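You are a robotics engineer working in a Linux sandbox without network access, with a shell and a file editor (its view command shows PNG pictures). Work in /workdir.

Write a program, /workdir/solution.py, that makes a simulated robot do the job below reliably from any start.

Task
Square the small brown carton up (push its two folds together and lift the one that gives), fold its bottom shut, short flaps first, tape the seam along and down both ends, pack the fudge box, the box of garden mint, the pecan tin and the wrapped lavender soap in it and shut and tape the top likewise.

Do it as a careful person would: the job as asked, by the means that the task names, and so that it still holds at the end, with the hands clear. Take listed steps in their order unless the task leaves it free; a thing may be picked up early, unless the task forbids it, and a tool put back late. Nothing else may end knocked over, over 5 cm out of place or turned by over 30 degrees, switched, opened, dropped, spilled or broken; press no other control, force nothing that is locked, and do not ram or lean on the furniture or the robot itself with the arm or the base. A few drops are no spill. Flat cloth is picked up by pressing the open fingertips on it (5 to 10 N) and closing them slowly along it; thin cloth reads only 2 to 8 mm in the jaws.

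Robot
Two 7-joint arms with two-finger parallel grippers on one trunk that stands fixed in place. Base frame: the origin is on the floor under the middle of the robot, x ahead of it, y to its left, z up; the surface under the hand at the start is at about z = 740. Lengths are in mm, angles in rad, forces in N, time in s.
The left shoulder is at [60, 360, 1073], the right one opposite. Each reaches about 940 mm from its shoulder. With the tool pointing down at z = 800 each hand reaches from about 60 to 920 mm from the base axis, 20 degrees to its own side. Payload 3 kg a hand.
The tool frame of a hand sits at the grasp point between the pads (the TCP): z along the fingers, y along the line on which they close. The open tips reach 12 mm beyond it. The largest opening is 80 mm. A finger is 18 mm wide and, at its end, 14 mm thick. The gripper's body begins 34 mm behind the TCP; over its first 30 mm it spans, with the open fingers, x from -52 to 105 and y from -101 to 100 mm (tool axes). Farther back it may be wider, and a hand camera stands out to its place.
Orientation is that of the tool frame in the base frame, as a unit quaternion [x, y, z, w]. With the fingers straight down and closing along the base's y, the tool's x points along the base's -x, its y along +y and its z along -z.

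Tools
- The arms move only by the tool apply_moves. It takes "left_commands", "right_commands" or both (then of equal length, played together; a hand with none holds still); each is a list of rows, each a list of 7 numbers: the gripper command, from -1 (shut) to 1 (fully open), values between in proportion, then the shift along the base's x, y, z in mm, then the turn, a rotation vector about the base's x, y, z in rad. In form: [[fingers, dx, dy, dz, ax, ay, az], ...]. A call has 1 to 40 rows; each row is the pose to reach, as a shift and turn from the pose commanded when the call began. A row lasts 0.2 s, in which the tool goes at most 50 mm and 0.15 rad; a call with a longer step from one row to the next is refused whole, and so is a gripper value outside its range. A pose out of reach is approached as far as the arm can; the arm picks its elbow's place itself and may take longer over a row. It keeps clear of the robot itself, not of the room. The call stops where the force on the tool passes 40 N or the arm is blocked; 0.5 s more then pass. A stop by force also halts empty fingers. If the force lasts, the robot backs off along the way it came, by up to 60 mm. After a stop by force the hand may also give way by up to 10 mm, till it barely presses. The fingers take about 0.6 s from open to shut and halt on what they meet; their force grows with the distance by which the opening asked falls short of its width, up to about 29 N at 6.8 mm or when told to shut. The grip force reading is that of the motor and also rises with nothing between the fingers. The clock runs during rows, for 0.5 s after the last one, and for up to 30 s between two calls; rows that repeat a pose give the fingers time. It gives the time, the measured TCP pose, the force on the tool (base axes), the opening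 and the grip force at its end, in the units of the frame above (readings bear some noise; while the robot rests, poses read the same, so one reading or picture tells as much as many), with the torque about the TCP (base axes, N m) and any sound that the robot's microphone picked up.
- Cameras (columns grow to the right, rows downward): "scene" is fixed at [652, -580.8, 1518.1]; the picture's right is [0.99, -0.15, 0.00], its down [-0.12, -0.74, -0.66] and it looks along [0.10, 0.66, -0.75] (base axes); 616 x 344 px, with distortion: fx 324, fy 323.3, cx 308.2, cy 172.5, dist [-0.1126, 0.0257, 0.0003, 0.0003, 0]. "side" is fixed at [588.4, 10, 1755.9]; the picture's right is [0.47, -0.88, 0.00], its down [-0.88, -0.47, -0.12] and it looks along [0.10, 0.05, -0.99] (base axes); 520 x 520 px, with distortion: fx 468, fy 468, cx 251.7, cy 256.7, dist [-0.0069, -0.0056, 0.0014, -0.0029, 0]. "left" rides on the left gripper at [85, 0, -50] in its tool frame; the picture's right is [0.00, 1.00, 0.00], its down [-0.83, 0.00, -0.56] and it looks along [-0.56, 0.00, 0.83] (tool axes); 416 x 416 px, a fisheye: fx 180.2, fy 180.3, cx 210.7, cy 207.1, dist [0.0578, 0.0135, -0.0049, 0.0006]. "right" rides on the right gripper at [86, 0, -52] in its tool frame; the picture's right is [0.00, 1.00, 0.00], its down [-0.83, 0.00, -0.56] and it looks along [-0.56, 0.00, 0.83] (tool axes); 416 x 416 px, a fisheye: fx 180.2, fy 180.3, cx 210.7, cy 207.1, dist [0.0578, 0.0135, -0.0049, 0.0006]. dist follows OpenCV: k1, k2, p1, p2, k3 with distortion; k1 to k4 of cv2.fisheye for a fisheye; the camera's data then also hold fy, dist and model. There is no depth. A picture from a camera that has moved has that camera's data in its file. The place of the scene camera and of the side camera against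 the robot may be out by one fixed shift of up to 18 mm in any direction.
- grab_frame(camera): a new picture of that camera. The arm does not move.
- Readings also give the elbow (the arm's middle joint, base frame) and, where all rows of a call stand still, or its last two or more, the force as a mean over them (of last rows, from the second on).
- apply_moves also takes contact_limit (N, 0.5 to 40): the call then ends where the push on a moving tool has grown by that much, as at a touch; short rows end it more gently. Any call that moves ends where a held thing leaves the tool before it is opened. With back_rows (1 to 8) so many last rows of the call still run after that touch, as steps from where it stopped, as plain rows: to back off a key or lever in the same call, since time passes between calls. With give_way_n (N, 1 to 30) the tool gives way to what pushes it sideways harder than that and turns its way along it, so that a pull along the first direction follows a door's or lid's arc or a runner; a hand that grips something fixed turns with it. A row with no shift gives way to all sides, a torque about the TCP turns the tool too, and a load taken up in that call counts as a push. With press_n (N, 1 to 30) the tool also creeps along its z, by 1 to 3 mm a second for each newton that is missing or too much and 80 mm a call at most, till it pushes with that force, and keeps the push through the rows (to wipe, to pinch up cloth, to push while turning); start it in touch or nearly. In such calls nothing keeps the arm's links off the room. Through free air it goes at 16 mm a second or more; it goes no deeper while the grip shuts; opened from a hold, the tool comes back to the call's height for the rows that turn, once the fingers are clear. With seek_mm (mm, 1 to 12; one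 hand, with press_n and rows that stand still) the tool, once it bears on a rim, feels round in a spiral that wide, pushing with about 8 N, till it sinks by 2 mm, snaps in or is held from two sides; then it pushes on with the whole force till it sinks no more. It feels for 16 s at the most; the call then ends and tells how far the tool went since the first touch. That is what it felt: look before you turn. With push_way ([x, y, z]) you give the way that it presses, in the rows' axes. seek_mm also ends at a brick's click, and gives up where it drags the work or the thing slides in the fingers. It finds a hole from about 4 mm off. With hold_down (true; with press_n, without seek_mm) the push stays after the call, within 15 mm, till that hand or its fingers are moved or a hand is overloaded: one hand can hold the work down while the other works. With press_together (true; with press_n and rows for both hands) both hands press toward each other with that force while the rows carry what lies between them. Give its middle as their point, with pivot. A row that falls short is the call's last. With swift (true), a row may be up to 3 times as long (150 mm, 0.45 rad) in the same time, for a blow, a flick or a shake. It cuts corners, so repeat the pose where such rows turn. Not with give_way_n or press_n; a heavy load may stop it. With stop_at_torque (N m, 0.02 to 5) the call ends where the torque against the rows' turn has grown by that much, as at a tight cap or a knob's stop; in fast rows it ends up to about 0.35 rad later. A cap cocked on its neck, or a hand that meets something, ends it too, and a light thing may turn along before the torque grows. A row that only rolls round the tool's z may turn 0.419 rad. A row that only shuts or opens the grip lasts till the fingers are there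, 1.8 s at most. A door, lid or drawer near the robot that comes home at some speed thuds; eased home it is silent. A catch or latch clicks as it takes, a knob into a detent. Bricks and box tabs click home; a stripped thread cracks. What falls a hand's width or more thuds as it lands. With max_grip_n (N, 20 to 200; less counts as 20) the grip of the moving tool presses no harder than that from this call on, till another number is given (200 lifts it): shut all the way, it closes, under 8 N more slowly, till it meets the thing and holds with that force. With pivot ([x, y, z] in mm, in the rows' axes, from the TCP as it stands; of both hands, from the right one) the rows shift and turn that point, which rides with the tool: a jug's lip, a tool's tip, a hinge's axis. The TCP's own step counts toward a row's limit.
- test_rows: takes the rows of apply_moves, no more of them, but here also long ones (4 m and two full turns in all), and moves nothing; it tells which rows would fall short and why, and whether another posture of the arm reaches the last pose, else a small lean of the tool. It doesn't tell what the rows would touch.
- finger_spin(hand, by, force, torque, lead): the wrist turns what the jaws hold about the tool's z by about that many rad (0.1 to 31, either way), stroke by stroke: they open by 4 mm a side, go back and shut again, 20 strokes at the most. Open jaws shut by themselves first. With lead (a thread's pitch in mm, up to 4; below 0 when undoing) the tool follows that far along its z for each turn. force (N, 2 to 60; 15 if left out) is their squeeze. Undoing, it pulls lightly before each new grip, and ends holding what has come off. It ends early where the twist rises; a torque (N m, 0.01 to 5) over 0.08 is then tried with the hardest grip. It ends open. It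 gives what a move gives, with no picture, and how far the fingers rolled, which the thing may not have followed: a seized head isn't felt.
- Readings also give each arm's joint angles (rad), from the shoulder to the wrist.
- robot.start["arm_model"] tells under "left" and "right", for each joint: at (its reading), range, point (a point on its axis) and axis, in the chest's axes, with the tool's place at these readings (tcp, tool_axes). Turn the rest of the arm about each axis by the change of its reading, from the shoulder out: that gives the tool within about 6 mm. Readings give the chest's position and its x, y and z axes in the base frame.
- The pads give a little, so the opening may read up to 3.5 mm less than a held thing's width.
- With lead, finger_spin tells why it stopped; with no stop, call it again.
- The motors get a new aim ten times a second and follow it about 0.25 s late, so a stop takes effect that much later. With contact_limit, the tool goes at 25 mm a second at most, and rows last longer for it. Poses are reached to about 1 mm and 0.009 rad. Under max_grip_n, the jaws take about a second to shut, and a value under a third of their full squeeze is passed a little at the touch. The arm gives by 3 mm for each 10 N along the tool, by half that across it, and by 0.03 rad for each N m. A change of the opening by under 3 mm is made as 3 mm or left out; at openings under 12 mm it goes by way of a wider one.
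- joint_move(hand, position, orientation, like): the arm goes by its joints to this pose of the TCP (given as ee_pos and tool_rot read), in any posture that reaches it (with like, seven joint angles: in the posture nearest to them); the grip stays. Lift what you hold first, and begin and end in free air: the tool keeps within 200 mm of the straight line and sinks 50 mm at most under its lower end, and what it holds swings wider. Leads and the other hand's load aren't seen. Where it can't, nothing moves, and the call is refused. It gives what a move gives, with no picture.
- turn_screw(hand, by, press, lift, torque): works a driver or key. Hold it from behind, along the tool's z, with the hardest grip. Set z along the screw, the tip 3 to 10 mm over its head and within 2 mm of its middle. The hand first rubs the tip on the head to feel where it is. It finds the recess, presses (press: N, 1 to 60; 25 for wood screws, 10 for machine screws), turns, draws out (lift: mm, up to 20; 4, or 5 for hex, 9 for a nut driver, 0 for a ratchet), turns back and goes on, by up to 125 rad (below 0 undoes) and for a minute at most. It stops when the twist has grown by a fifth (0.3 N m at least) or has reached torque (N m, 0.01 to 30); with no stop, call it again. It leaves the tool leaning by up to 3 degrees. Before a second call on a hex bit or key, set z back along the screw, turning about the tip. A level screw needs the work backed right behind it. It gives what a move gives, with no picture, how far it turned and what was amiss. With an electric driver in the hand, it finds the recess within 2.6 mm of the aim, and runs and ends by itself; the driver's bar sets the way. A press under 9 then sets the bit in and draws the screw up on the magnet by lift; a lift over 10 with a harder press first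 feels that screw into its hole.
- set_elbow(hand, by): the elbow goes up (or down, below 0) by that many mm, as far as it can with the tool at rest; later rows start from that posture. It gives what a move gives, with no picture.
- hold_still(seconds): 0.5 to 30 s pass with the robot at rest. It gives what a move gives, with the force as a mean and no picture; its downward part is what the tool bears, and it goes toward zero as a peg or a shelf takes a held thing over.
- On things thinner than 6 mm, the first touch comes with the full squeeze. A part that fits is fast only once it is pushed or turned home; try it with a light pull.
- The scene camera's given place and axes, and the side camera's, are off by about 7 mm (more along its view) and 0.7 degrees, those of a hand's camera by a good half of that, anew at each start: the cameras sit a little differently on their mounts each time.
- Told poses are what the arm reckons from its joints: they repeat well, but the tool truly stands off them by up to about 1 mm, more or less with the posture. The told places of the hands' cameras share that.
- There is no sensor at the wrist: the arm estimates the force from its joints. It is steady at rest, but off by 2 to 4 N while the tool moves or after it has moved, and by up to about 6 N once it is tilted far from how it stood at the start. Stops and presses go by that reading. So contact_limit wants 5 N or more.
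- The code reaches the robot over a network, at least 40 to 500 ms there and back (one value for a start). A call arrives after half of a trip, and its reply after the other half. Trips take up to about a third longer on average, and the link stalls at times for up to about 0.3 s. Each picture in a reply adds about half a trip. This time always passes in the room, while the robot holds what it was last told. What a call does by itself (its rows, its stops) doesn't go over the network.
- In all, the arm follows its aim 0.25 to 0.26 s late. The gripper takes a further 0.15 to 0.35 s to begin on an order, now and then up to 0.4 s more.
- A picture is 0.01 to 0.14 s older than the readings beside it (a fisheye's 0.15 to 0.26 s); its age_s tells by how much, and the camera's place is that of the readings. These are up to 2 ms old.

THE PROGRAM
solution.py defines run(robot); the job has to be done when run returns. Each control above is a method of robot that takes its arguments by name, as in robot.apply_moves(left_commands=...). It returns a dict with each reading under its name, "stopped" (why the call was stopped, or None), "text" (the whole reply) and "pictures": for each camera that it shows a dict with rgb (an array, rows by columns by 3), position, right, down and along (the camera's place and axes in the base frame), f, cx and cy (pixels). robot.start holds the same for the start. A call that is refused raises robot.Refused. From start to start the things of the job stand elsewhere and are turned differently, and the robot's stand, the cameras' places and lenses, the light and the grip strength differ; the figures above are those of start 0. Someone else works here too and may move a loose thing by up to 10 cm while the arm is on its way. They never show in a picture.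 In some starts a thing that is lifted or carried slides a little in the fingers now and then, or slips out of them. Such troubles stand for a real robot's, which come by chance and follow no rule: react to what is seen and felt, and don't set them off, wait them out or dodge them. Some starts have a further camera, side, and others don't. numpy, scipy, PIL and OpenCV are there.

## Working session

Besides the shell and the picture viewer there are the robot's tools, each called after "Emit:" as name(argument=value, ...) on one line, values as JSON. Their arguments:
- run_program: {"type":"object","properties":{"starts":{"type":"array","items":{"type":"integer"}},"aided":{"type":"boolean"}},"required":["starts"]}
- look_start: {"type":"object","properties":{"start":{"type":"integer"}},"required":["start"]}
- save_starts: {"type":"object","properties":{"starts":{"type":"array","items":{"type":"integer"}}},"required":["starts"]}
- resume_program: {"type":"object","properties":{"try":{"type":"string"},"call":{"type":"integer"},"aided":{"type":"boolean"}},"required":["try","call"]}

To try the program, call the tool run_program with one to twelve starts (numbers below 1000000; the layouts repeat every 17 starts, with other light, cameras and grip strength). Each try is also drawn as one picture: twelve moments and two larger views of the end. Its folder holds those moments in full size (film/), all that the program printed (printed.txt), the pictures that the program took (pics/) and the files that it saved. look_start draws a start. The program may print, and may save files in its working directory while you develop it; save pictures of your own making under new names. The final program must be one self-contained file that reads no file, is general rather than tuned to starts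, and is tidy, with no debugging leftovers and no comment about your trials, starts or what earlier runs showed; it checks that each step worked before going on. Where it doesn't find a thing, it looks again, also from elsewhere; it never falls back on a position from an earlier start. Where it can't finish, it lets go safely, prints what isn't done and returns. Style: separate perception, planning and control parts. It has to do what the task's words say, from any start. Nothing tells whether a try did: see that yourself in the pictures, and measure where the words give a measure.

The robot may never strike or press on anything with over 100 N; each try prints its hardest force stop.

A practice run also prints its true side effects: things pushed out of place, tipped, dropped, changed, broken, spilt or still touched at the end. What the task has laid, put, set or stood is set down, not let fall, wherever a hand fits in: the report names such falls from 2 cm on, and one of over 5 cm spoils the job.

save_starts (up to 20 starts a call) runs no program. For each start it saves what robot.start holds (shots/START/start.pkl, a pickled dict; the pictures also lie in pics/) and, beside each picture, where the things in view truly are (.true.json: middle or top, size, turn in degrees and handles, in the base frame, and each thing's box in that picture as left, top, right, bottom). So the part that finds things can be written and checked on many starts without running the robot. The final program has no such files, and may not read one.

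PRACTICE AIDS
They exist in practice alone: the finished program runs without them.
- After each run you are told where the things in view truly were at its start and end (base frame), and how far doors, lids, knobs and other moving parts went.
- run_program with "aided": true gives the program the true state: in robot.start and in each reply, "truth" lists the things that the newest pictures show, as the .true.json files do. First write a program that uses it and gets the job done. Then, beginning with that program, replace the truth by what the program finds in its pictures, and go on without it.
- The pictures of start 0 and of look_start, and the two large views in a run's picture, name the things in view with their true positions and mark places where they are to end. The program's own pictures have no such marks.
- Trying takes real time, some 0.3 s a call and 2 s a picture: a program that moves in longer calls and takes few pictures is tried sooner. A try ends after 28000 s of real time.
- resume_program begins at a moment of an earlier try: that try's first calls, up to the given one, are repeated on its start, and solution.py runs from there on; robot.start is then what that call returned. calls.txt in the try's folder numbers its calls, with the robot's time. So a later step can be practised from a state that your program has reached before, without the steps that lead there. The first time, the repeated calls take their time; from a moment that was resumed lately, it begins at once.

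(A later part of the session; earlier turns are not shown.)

View /workdir/runs/073_start16/film.png

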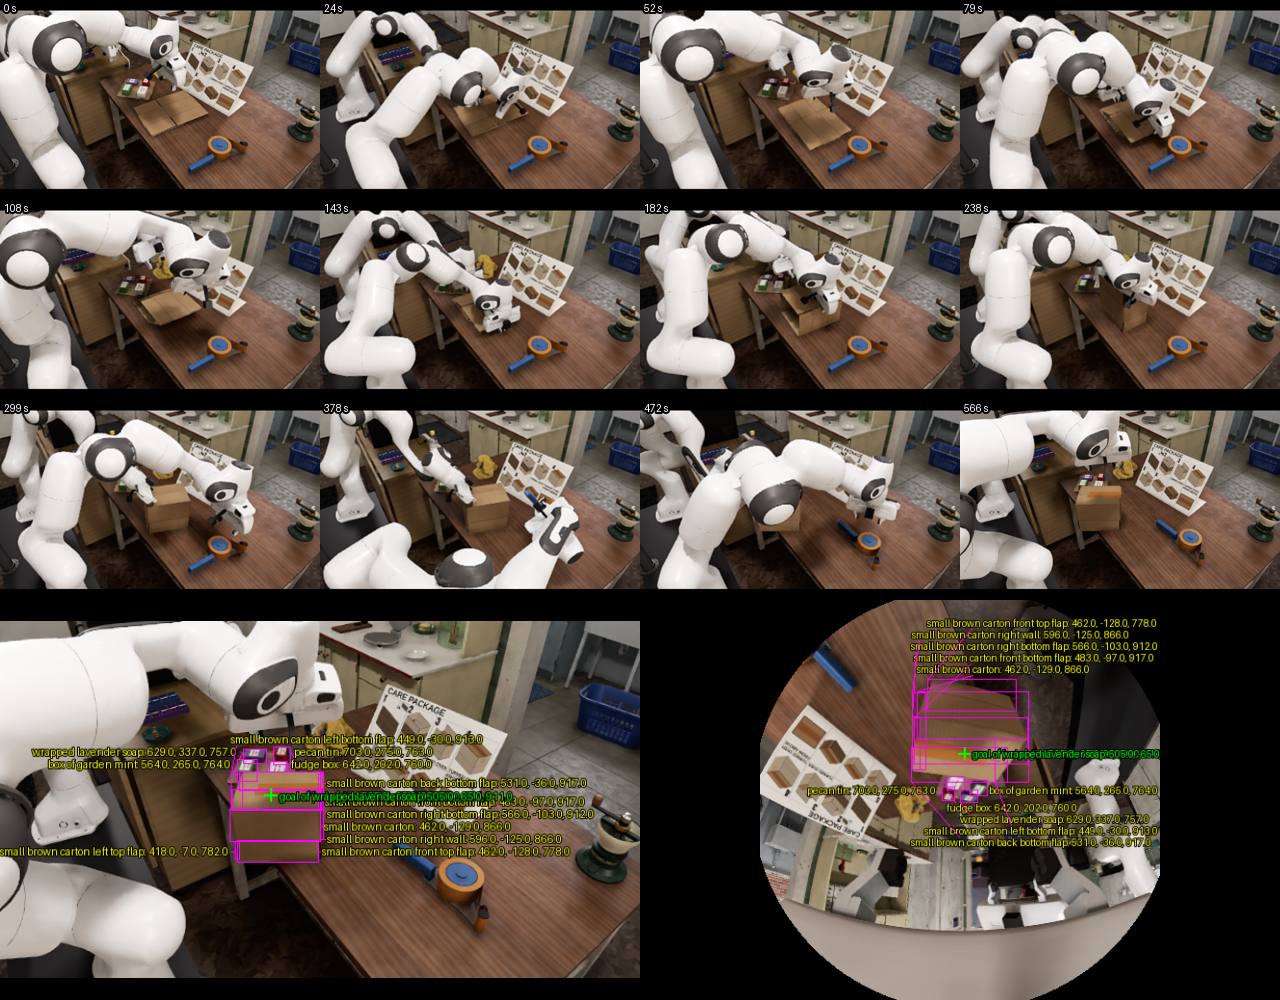

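```bash
cd /workdir; wc -l src/*.py; cat src/a_base.py src/b_models.py
```

```text
  102 src/a_base.py
  205 src/b_models.py
  367 src/c_perception.py
  377 src/d_planning.py
  143 src/e_control.py
  485 src/f_job.py
 1679 total
"""Makes up a flat carton, tapes its bottom, packs four things in it and tapes its top.

The parts, in order: geometry, the model of the carton, perception, planning, control, the job.
Lengths are in mm and angles in degrees, in the base frame unless a comment says otherwise.
"""
import math
from contextlib import contextmanager
from dataclasses import dataclass, replace
from functools import lru_cache, partial
from typing import NamedTuple

import cv2
import numpy as np
from scipy.spatial.transform import Rotation

HANDS = ('left', 'right')
SIDE = {'left': 1, 'right': -1}
TABLE = 740.0


class Trouble(Exception):
    """A step did not come out as it should."""


# ======================================================================================
# Geometry
# ======================================================================================

def vec(*values):
    return np.array(values, float)


X, Y, Z = np.eye(3)


def unit(v):
    return v / np.linalg.norm(v)


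def cross(a, b):
    return vec(a[1] * b[2] - a[2] * b[1], a[2] * b[0] - a[0] * b[2], a[0] * b[1] - a[1] * b[0])


def sin(angle):
    return math.sin(math.radians(angle))


def cos(angle):
    return math.cos(math.radians(angle))


def wrap(angle, period=360.0):
    return (angle + period / 2) % period - period / 2


def level(heading):
    """The level unit vector with this heading."""
    return vec(cos(heading), sin(heading), 0)


def heading_of(v):
    return math.degrees(math.atan2(v[1], v[0]))


def about(axis, angle):
    return Rotation.from_rotvec(unit(axis) * math.radians(angle)).as_matrix()


def at_height(p, z):
    return vec(p[0], p[1], z)


def tool_axes(fingers, closing):
    """The tool's rotation from the way its fingers point and the line on which they close."""
    z = unit(fingers)
    y = unit(closing - z * (closing @ z))
    return np.column_stack([cross(y, z), y, z])


def downward(camera_way, lean=0.0):
    """A hand that points down, camera toward camera_way, wrist leaning to the camera's side."""
    fingers = -Z * cos(lean) - camera_way * sin(lean)
    return tool_axes(fingers, cross(camera_way, Z))


DOWN = downward(-X)


class Pose(NamedTuple):
    """Where a hand is: its TCP, its rotation and the opening of its jaws."""
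    p: np.ndarray
    R: np.ndarray
    grip: float

    def shifted(self, by):
        return self._replace(p=self.p + by)

    def at_height(self, z):
        return self._replace(p=at_height(self.p, z))

    def opened(self, grip):
        return self._replace(grip=grip)


# ======================================================================================
# Models of the things
# ======================================================================================

class Prism:
    """A convex outline drawn out along z, with points along its edges."""

    def __init__(self, outline, half_height, spacing):
        corners = np.column_stack([outline, np.zeros(len(outline))])
        sides = np.roll(corners, -1, 0) - corners
        outward = np.array([unit(np.cross(side, Z)) for side in sides])
        self.normals = np.vstack([outward, Z, -Z])
        self.offsets = np.r_[(outward * corners).sum(1), half_height, half_height]
        samples = []
        for k, (corner, side) in enumerate(zip(corners, sides)):
            low, high = corner - Z * half_height, corner + Z * half_height
            for start, run, other in ((high, side, Z), (low, side, -Z),
                                      (low, high - low, outward[k - 1])):
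                count = round(np.linalg.norm(run) / spacing)
                samples += [(start + run * (i + 0.5) / count, unit(run), outward[k], other)
                            for i in range(count)]
        self.points, self.tangents, self.faces_a, self.faces_b = np.array(samples).swapaxes(0, 1)


@lru_cache(None)
def cuboid(length, width, height, spacing):
    corners = np.array([(1, -1), (1, 1), (-1, 1), (-1, -1)]) * (length / 2, width / 2)
    return Prism(corners, height / 2, spacing)


@lru_cache(None)
def cylinder(diameter, height):
    corners = [level(angle)[:2] * diameter / 2 for angle in range(0, 360, 15)]
    return Prism(corners, height / 2, diameter / 8)


class Block(NamedTuple):
    """A prism in its place."""
    shape: Prism
    centre: np.ndarray
    axes: np.ndarray

    def entry(self, eye, rays):
        """How far along each ray, as a share of it, the block is met."""
        normals = self.shape.normals @ self.axes.T
        room = self.shape.offsets - normals @ (eye - self.centre)
        rate = rays @ normals.T
        share = room / np.where(np.abs(rate) < 1e-9, 1e-9, rate)
        near = np.where(rate <= -1e-9, share, 0).max(1)
        far = np.where(rate > -1e-9, share, np.inf).min(1)
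        return np.where(near < far, near, np.inf)


@dataclass(frozen=True)
class Thing:
    """Something that rests on the table, with the heading of its long axis."""
    x: float
    y: float
    heading: float

    @property
    def u(self):
        return level(self.heading)

    @property
    def v(self):
        return level(self.heading + 90)

    def point(self, u, v, z):
        return vec(self.x, self.y, z) + self.u * u + self.v * v

    def moved(self, x, y, heading):
        return replace(self, x=x, y=y, heading=heading)

    def facing(self, heading):
        """The same thing, told from the end that is nearer to this heading."""
        return replace(self, heading=heading + wrap(self.heading - heading, 180))


def place_of(thing):
    return vec(thing.x, thing.y, thing.heading)


CARD = 3.5
LENGTH, WIDTH, FLAP = 210.0, 150.0, 75.0
LONG_HEIGHT, SHORT_HEIGHT = 101.0, 94.0
SLOT = 3.5
FAR_END, NEAR_END, LEFT_SIDE, RIGHT_SIDE = range(4)
SHORT_FLAPS, LONG_FLAPS = (FAR_END, NEAR_END), (LEFT_SIDE, RIGHT_SIDE)
LYING, ON_FLAPS, ON_END, UPRIGHT = 'lying', 'on its flaps', 'on its end', 'upright'


@dataclass(frozen=True)
class Carton(Thing):
    """The carton: a tube of four walls with a flap at either end of each.

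    corner is the angle between its walls. flaps are the angles, positive inward, of the flaps
    that are up, at +u, -u, +v and -v; on its end, of those that point toward -u.
    """
    stance: str = LYING
    corner: float = 2.0
    flaps: tuple = (0.0, 0.0, 0.0, 0.0)
    other_flaps: tuple = (0.0, 0.0, 0.0, 0.0)
    colour = 'card'

    @property
    def centre(self):
        height = {LYING: CARD + WIDTH / 2 * sin(self.corner), ON_FLAPS: LONG_HEIGHT / 2 + FLAP,
                  ON_END: LENGTH / 2 + CARD, UPRIGHT: (LONG_HEIGHT + CARD) / 2}[self.stance]
        return vec(self.x, self.y, TABLE + height)

    @property
    def top(self):
        """The middle of the upper face when the flaps are shut."""
        return self.centre + Z * (LONG_HEIGHT + CARD) / 2

    def facing(self, heading):
        if abs(wrap(self.heading - heading)) <= 90:
            return self
        a, b, c, d = self.flaps
        e, f, g, h = self.other_flaps
        return replace(super().facing(heading), flaps=(b, a, d, c), other_flaps=(f, e, h, g))

    def with_flaps(self, which, angle):
        return replace(self, flaps=tuple(angle if k in which else old
                                         for k, old in enumerate(self.flaps)))

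    def walls(self):
        """For each wall its middle, its outward normal, the tube's axis, its length and height."""
        along, across, axis = {LYING: (self.u, Z, -self.v), ON_END: (Z, self.v, -self.u)}.get(
            self.stance, (self.u, self.v, Z))
        slant = along * cos(self.corner) + across * sin(self.corner)
        normal = along * sin(self.corner) - across * cos(self.corner)
        centre = self.centre
        short = [(centre + s * (along * LENGTH + normal * CARD) / 2, s * normal, axis,
                  WIDTH, SHORT_HEIGHT) for s in (1, -1)]
        long = [(centre + s * (slant * WIDTH + across * CARD) / 2, s * across, axis,
                 LENGTH, LONG_HEIGHT) for s in (1, -1)]
        return short + long

    def hinge(self, flap):
        """The middle of an upper flap's hinge, and the way inward from it."""
        middle, normal, axis, _, height = self.walls()[flap]
        return middle + axis * height / 2, -normal

    def blocks(self):
        """The four walls, the four upper flaps and the four others."""
        walls = self.walls()
        blocks = []
        for middle, normal, axis, length, height in walls:
            axes = np.column_stack([cross(axis, normal), axis, normal])
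            blocks.append(Block(cuboid(length, height, CARD, 10), middle, axes))
        for end, angles in ((1, self.flaps), (-1, self.other_flaps)):
            for (middle, normal, axis, length, height), angle in zip(walls, angles):
                out = end * axis * cos(angle) - normal * sin(angle)
                side = cross(axis, normal)
                blocks.append(Block(cuboid(length - 2 * SLOT, FLAP, CARD, 10),
                                    middle + (end * axis * height + out * FLAP) / 2,
                                    np.column_stack([side, out, cross(side, out)])))
        return blocks


class Kind(NamedTuple):
    """One of the things to pack: its looks and its size."""
    name: str
    colour: str
    length: float
    width: float
    height: float


FUDGE = Kind('fudge box', 'white', 78, 50, 32)
MINT = Kind('box of garden mint', 'green', 72, 48, 40)
TIN = Kind('pecan tin', 'red', 55, 55, 38)
SOAP = Kind('wrapped lavender soap', 'purple', 74, 50, 26)
KINDS = (FUDGE, MINT, TIN, SOAP)
TRAY_FLOOR = TABLE + 4


@dataclass(frozen=True)
class Item(Thing):
    kind: Kind = FUDGE
    foot: float = TRAY_FLOOR

    @property
    def colour(self):
        return self.kind.colour

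    def blocks(self):
        _, _, length, width, height = self.kind
        shape = cylinder(length, height) if length == width else cuboid(length, width, height, 6)
        return [Block(shape, self.point(0, 0, self.foot + height / 2), about(Z, self.heading))]


@dataclass(frozen=True)
class Gun(Thing):
    """The tape gun, lying on its side with its nose toward +u."""
    colour = 'gun'

    def blocks(self):
        axes = about(Z, self.heading)
        return [Block(cylinder(107, 50), self.point(35, 11, TABLE + 29), axes),
                Block(cuboid(134, 20, 30, 8), self.point(-84, -15.5, TABLE + 29), axes)]
```

```bash
cd /workdir; cat src/d_planning.py
```

```text
# ======================================================================================
# Planning: places for the carton
# ======================================================================================

ACROSS, ALONG = -110.0, -20.0
FLAT_LENGTH, FLAT_WIDTH = LENGTH + WIDTH, LONG_HEIGHT + 2 * FLAP
FLAT_OUTLINE = cuboid(FLAT_LENGTH, FLAT_WIDTH, 1, 25).points[:, :2]
SQUARING_ROOM = np.array([(-225, 0), (-200, 50), (-200, -50), (-195, 100), (-195, -100),
                          (205, 0), (225, 0)])


def crowding(table, places, points, wanted):
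    """How far these points of a thing fall short of the wanted room, at each x, y and heading."""
    x, y, heading = np.moveaxis(np.asarray(places, float)[..., None], -2, 0)
    c, s = np.cos(np.radians(heading)), np.sin(np.radians(heading))
    u, v = points.T
    room = table.room(np.stack([x + u * c - v * s, y + u * s + v * c], -1))
    return (np.maximum(wanted - room, 0) ** 2).sum(-1)


def squaring_place(table, carton):
    """A place where the flat carton can be squared: its own, if that will do."""
    best = vec(max(table.edge + 95, 650), -130, -90)
    grid = np.stack(np.meshgrid(range(-30, 31, 15), range(-100, 101, 10), range(-25, 26, 5)), -1)
    places = np.vstack([place_of(carton), best + grid.reshape(-1, 3)])
    costs = ((((places - best) / (25, 60, 12)) ** 2).sum(1)
             + crowding(table, places, FLAT_OUTLINE, 15) / 100
             + crowding(table, places, SQUARING_ROOM, 15) / 30)
    costs[places[:, 0] < table.edge + 75] += 100
    costs[0] -= 1
    return carton.moved(*places[costs.argmin()])


def sliding_way(table, carton, goal):
    """Places along a way on which the flat carton passes the other things."""
    start, end = place_of(carton), place_of(goal)
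    end[2] = start[2] + wrap(end[2] - start[2])
    middle = (start + end) / 2
    grid = np.meshgrid(range(-40, 41, 20), range(-120, 121, 20), vec(-0.5, 0, 0.5) * (end - start)[2])
    vias = middle + np.stack(grid, -1).reshape(-1, 3)
    vias = vias[vias[:, 0] >= min(start[0], end[0], table.edge + 80) - 1]
    ways = np.concatenate([np.linspace(start, vias, 8, False), np.linspace(vias, end, 9)])
    costs = crowding(table, ways, FLAT_OUTLINE, 15).sum(0) + ((vias - middle) ** 2).sum(1) / 10
    return ways[:, costs.argmin()]


def working_place(table, carton, heading, room, y=-110):
    """A place near the table's front edge with this much room around the standing carton."""
    x = max(table.edge + 125, 620)
    ys = np.arange(-220, -20, 5)
    places = np.column_stack([np.full(len(ys), x), ys, np.zeros(len(ys))])
    costs = crowding(table, places, np.zeros((1, 2)), room) + (ys - y) ** 2 / 20
    return carton.moved(x, float(ys[costs.argmin()]), heading)


# ======================================================================================
# Planning: poses of the hands
# ======================================================================================

CAMERA_IN_HAND = vec(85, 0, -50)
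FINGERTIP = vec(9, 14, 12)
WRIST, WRIST_OFFSET, ARM = 210.0, 88.0, 715.0


def shoulder(hand):
    return vec(60, 360 * SIDE[hand], 1073)


def spare_reach(hand, pose):
    x, y, z = pose.R.T @ (pose.p - shoulder(hand))
    return ARM - math.hypot(math.hypot(x, y) - WRIST_OFFSET, z - WRIST)


def within_reach(hand, pose):
    toward = unit(at_height(shoulder(hand) - pose.p, 0))
    return pose.shifted(toward * max(0, 30 - spare_reach(hand, pose)))


def looking(hand, target, side, distance, height):
    """A hand whose camera looks at the target from this heading, distance and height."""
    R = downward(level(side), max(0.0, math.degrees(math.atan2(distance, height)) - 16))
    eye = target + level(side) * distance + Z * height
    return within_reach(hand, Pose(eye - R @ CAMERA_IN_HAND, R, 80))


SURVEY_SHIFTS = (vec(0, 0, 0), vec(70, -60, -30), vec(-90, 60, 0))


def surveying(hand, shift):
    return Pose(vec(620, 170 if hand == 'left' else -300, 1170) + shift, DOWN, 80)


def parked(hand):
    return Pose(vec(560, 240 if hand == 'left' else -360, 1130), DOWN, 80)


def calibration_poses(carton):
    return [[within_reach(hand, Pose(vec(carton.x - 15, carton.y + 175 * SIDE[hand], z),
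                                     about(Z, -SIDE[hand] * twist) @ DOWN, 80)) for hand in HANDS]
            for z, twist in ((1000, 90), (900, 160), (900, 20))]


def watching_poses(carton, side=110):
    return [looking(hand, carton.centre, SIDE[hand] * side, 240, 280) for hand in HANDS]


def tape_watching_poses(carton):
    """One camera on the near end and the seam, the other on the far end and the seam."""
    return [looking('left', carton.top - carton.u * 80, carton.heading + 130, 170, 200),
            looking('right', carton.top + carton.u * 90, carton.heading - 50, 170, 170)]


def touching(point, normal, R, grip=0.0):
    """The pose in which the fingertips meet a surface with this normal at this point."""
    corner = -np.clip(R.T @ normal * 8, -1, 1) * (FINGERTIP + Y * grip / 2)
    return Pose(point - R @ at_height(corner, FINGERTIP[2]), R, grip)


def carried(pose, start, end):
    """The pose that rides with a thing from one of its places to another."""
    turn = about(Z, end.heading - start.heading)
    return pose._replace(p=vec(end.x, end.y, 0) + turn @ (pose.p - vec(start.x, start.y, 0)),
                         R=turn @ pose.R)


def carrying(pose, start, end):
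    count = 1 + int(max(abs(end.heading - start.heading) / 3.5,
                        math.hypot(end.x - start.x, end.y - start.y) / 15))
    return [carried(pose, start, start.moved(*place))
            for place in np.linspace(place_of(start), place_of(end), count + 1)[1:]]


def dragging(carton, way):
    """Two fingertips that press on the flat carton and take it along the way."""
    left = 90 - (way[-1, 2] - way[0, 2]) / 2
    for nearer in range(0, 81, 20):
        middle = vec(carton.x - nearer, carton.y, TABLE + 2 * CARD - 4)
        poses = [touching(middle + out * (90 - nearer / 4), Z, downward(out, 12 + nearer / 8))
                 for out in (level(left), -level(left))]
        if min(map(spare_reach, HANDS, poses)) > 15:
            break
    return [[carried(pose, carton, carton.moved(*place)) for pose in poses] for place in way]


class Squaring:
    """The poses for squaring: the left hand pushes one fold, the right one lifts the other."""

    def __init__(self, carton):
        self.u = carton.u
        self.end = carton.point((LENGTH + WIDTH * cos(carton.corner)) / 2, 0, TABLE + CARD)
        x, y, _ = self.end - self.u * (LENGTH / 2 + WIDTH * cos(88))
        self.squared = replace(carton, x=x, y=y, corner=88)

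    def _fingertip(self, point, way, lean):
        R = downward(way, -lean)
        return Pose(point - R @ (FINGERTIP * (1, 0, 1)), R, 0)

    def pushing(self, corner, squeeze):
        lean = float(np.clip(corner - 18, 0, 52))
        height = 1.5 + 18 * sin(lean) + min(lean / 6, 3)
        fold = self.end - self.u * (LENGTH + WIDTH * cos(corner))
        inward = squeeze - CARD * sin(corner) + max(0, height - 5) * cos(corner) / sin(corner)
        return self._fingertip(fold + self.u * inward + Z * (height - CARD), self.u, lean)

    def lifting(self, corner, squeeze):
        fold = self.end + Z * WIDTH * sin(corner)
        return self._fingertip(fold + self.u * (CARD * sin(corner) - squeeze) - Z * 7.2, -self.u, -4)

    def both(self, corner, squeeze):
        return self.pushing(corner, squeeze), self.lifting(corner, squeeze)

    def clawing(self, corner, along=0.0, up=0.0):
        """The open hand over the lifted fold: one pad behind it, the other fingertip on top."""
        R = tool_axes(-Z * cos(15) - self.u * sin(15), -self.u)
        fold = (self.end + Z * (WIDTH * sin(corner) + CARD + up)
                + self.u * (CARD * sin(corner) + along))
        return Pose(fold - self.u * 70 / cos(15) - R @ vec(0, 35, FINGERTIP[2]), R, 70)

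    def overbending(self, corner, up):
        along = WIDTH * (cos(corner) - cos(88)) - 4
        if corner > 90:
            along -= 18 * cos(corner) / sin(corner)
        return self.clawing(corner, along, up)


def standing_up(carton):
    """The right hand takes the lying tube by its upper near flap and stands it on its far flaps."""
    away = carton.v
    hinge = carton.centre + (Z * (WIDTH * sin(carton.corner) + CARD) - away * LONG_HEIGHT) / 2
    hinge += carton.u * WIDTH / 2 * cos(carton.corner)
    pinch = Pose(hinge - away * 50, tool_axes(away, -Z), 0)
    pivot = carton.point(0, FLAT_WIDTH / 2, TABLE)
    way = []
    for angle in range(5, 91, 5):
        turn = about(carton.u, -angle)
        back = (FLAT_WIDTH + WIDTH + CARD) / 2 * min(1, angle / 45)
        way.append(Pose(pivot - away * back + turn @ (pinch.p - pivot), turn @ pinch.R, 0))
    return pinch, way


def flap_plane(carton, flap, angle):
    """A flap's hinge, the way out along the flap at this angle, and its outer face's normal."""
    hinge, inward = carton.hinge(flap)
    return hinge, Z * cos(angle) + inward * sin(angle), Z * sin(angle) - inward * cos(angle)


def pinching(carton, flap, angle, camera_way, out=55):
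    hinge, along, _ = flap_plane(carton, flap, angle)
    return Pose(hinge + along * out, tool_axes(-along, cross(camera_way, along)), 0)


def on_short_flaps(carton, angle, gap=0.0, out=None):
    """Both hands, shut, on the outer faces of the short flaps, turned so as to pass each other."""
    poses = []
    for flap in (NEAR_END, FAR_END):
        hinge, along, normal = flap_plane(carton, flap, angle)
        inward = carton.hinge(flap)[1]
        side = cross(Z, inward)
        R = about(side, -15) @ downward(side * sin(50) - inward * cos(50))
        reach = out or np.interp(angle, (0, 50, 90, 135), (62, 55, 38, 36))
        poses.append(touching(hinge + along * reach + normal * (CARD / 2 + gap) - side * 14,
                              normal, R))
    return poses


def on_long_flaps(carton, angle, gap=0.0):
    """Both hands, half open, on the outer faces of the long flaps."""
    poses = []
    for flap in LONG_FLAPS:
        hinge, along, normal = flap_plane(carton, flap, angle)
        R = downward(-carton.hinge(flap)[1], 25)
        point = hinge + along * np.interp(angle, (0, 50, 90), (60, 56, 40)) + normal * (CARD / 2 + gap)
        corner = vec(-np.clip((65 - angle) / 7, -1, 1), 0, 1) * FINGERTIP
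        poses.append(Pose(point - R @ corner, R, 50))
    return poses


def inside_long_flaps(carton, angle, gap=0.0):
    """Both hands, half open, on the inner faces of the long flaps."""
    poses = []
    for flap in LONG_FLAPS:
        hinge, along, normal = flap_plane(carton, flap, angle)
        point = hinge + along * np.interp(-angle, (0, 60, 110), (56, 52, 48)) - normal * (CARD / 2 + gap)
        poses.append(touching(point, -normal, downward(-carton.hinge(flap)[1], 8), 50))
    return poses


def holding_shut(carton):
    """The open left hand across the near end of the seam, a fingertip on each long flap."""
    return touching(carton.top - carton.u * 70, Z, downward(-carton.u, 40)).opened(80)


def steadying(carton):
    """The left hand on the left long flap, clear of the tape gun's way."""
    return touching(carton.top + carton.v * 58, Z, downward(carton.v, 30)).opened(40)


class Rolling:
    """Both hands squeeze the long walls and roll the carton a quarter turn away from the robot."""

    def __init__(self, carton):
        self.v, self.start = carton.v, carton.centre
        u = carton.u
        if carton.stance == ON_FLAPS:
            self.camera, self.leans, self.lift = unit(Z - u), (10, 0), 45
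            self.hold = self.camera * 9 - u * 35
            self.after = replace(carton.moved(*carton.point(15, 0, 0)[:2], carton.heading),
                                 stance=ON_END, flaps=carton.other_flaps, other_flaps=(90,) * 4)
        else:
            self.camera, self.leans, self.lift = -u, (0, 10), 25
            self.hold = Z * 45 - u * 44
            self.after = replace(carton.moved(*carton.point(-15, 0, 0)[:2], carton.heading),
                                 stance=UPRIGHT)

    def hands(self, centre, angle, gap):
        turn = about(self.v, angle)
        lean, camera = np.interp(angle, (0, 90), self.leans), turn @ self.camera
        poses = []
        for side in (self.v, -self.v):
            fingers = -side * cos(lean) - camera * sin(lean)
            R = tool_axes(fingers, cross(fingers, camera))
            point = centre + turn @ self.hold + side * (WIDTH / 2 + CARD + gap)
            poses.append(Pose(point - R @ (FINGERTIP * (1, 0, 1)), R, 60))
        return poses

    def way(self, gap):
        high = self.start + Z * self.lift
        over = at_height(self.after.centre, high[2])
        return [self.hands(high + (over - high) * angle / 90, angle, gap) for angle in range(0, 91, 5)]


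GUN_GRIP, GUN_ROLLER = vec(-33, -17, -2), vec(139, -48, 0)
GUN_HANDLE = 22.0
GUN_NOSE = ((-29, 10), (-25, 12))


def gun_axes(heading, pitch):
    """The gun stood up in its working plane, its nose pitched down."""
    return about(Z, heading) @ about(Y, pitch) @ about(X, 90)


def gun_close_looks(gun):
    return [looking('right', gun.point(0, 0, TABLE + 30), gun.heading + side, 50, 220)
            for side in (180, 140)]


def gun_raising(gun):
    """From the grip on the lying gun, the way that stands it up while its nose slides on the table."""
    whole = Rotation.from_matrix(gun_axes(0, 50)).as_rotvec()
    grip = gun.point(*GUN_GRIP[:2], 0)
    for pull in range(0, 161, 20):
        way = []
        for share in np.linspace(0, 1, 21):
            axes = (about(Z, gun.heading + wrap(ALONG - gun.heading) * min(1, share * 1.5))
                    @ Rotation.from_rotvec(whole * share).as_matrix())
            up = axes[2]
            lowest = min((GUN_ROLLER + Z * z - GUN_GRIP) @ up - radius * math.hypot(up[0], up[1])
                         for z, radius in GUN_NOSE)
            height = TABLE - lowest + max(0, share - 0.65) * 160
            way.append(Pose(at_height(grip - X * pull * min(1, share * 1.5), height), axes @ DOWN, 0))
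        if min(spare_reach('right', pose) for pose in way[4:]) > 25:
            break
    return way


def taping(carton, along, up, pitch):
    """The right hand with the gun's roller in the plane of the seam, from the middle of the top."""
    axes = gun_axes(carton.heading, pitch)
    roller = carton.top + carton.u * along + Z * up
    return Pose(roller + axes @ (GUN_GRIP - GUN_ROLLER), axes @ DOWN, 0)


class Packing(NamedTuple):
    """How an item is held and where it goes. The palm only fits in the middle of the carton, so the
    things lie in two stacks side by side, and the hand leans to keep its camera over the wall."""
    kind: Kind
    lengthwise: bool
    lean: float
    off_middle: float
    across: float
    release_height: float
    foot: float

    @property
    def span(self):
        return self.kind.length if self.lengthwise else self.kind.width

    def grips(self, item):
        """The poses in which the left hand can take the item, the handiest first."""
        if self.kind is TIN:
            ways = [unit(at_height(item.point(0, 0, 0) - shoulder('left'), 0))]
        else:
            ways = [item.v, -item.v] if self.lengthwise else [item.u, -item.u]
        top = item.point(0, 0, item.foot + self.kind.height + 2)
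        poses = [Pose(top + way * self.off_middle, downward(way, -self.lean), min(80, self.span + 22))
                 for way in ways]
        return sorted(poses, key=lambda pose: abs(wrap(heading_of(pose.R[:, 0]) - 40))
                      + 20 * max(0, 15 - spare_reach('left', pose)))

    def close_looks(self, item):
        grip = self.grips(item)[0].opened(80)
        return [within_reach('left', grip.shifted(Z * height - grip.R[:, 0] * 40))
                for height in (170, 90)]

    def release(self, carton):
        return Pose(carton.point(0, self.across, self.release_height),
                    downward(carton.v, -self.lean), 0)

    def packed(self, carton):
        x, y, _ = carton.point(0, self.across - self.off_middle, 0)
        return Item(x, y, carton.heading + (0 if self.lengthwise else 90), self.kind, self.foot)


PACKINGS = (Packing(FUDGE, False, 12, 27, -6, 790, 747), Packing(MINT, True, 24, 0, 40, 789, 747),
            Packing(TIN, False, 18, 0, 40, 827, 787), Packing(SOAP, False, 10, 25, -8, 804, 779))
```

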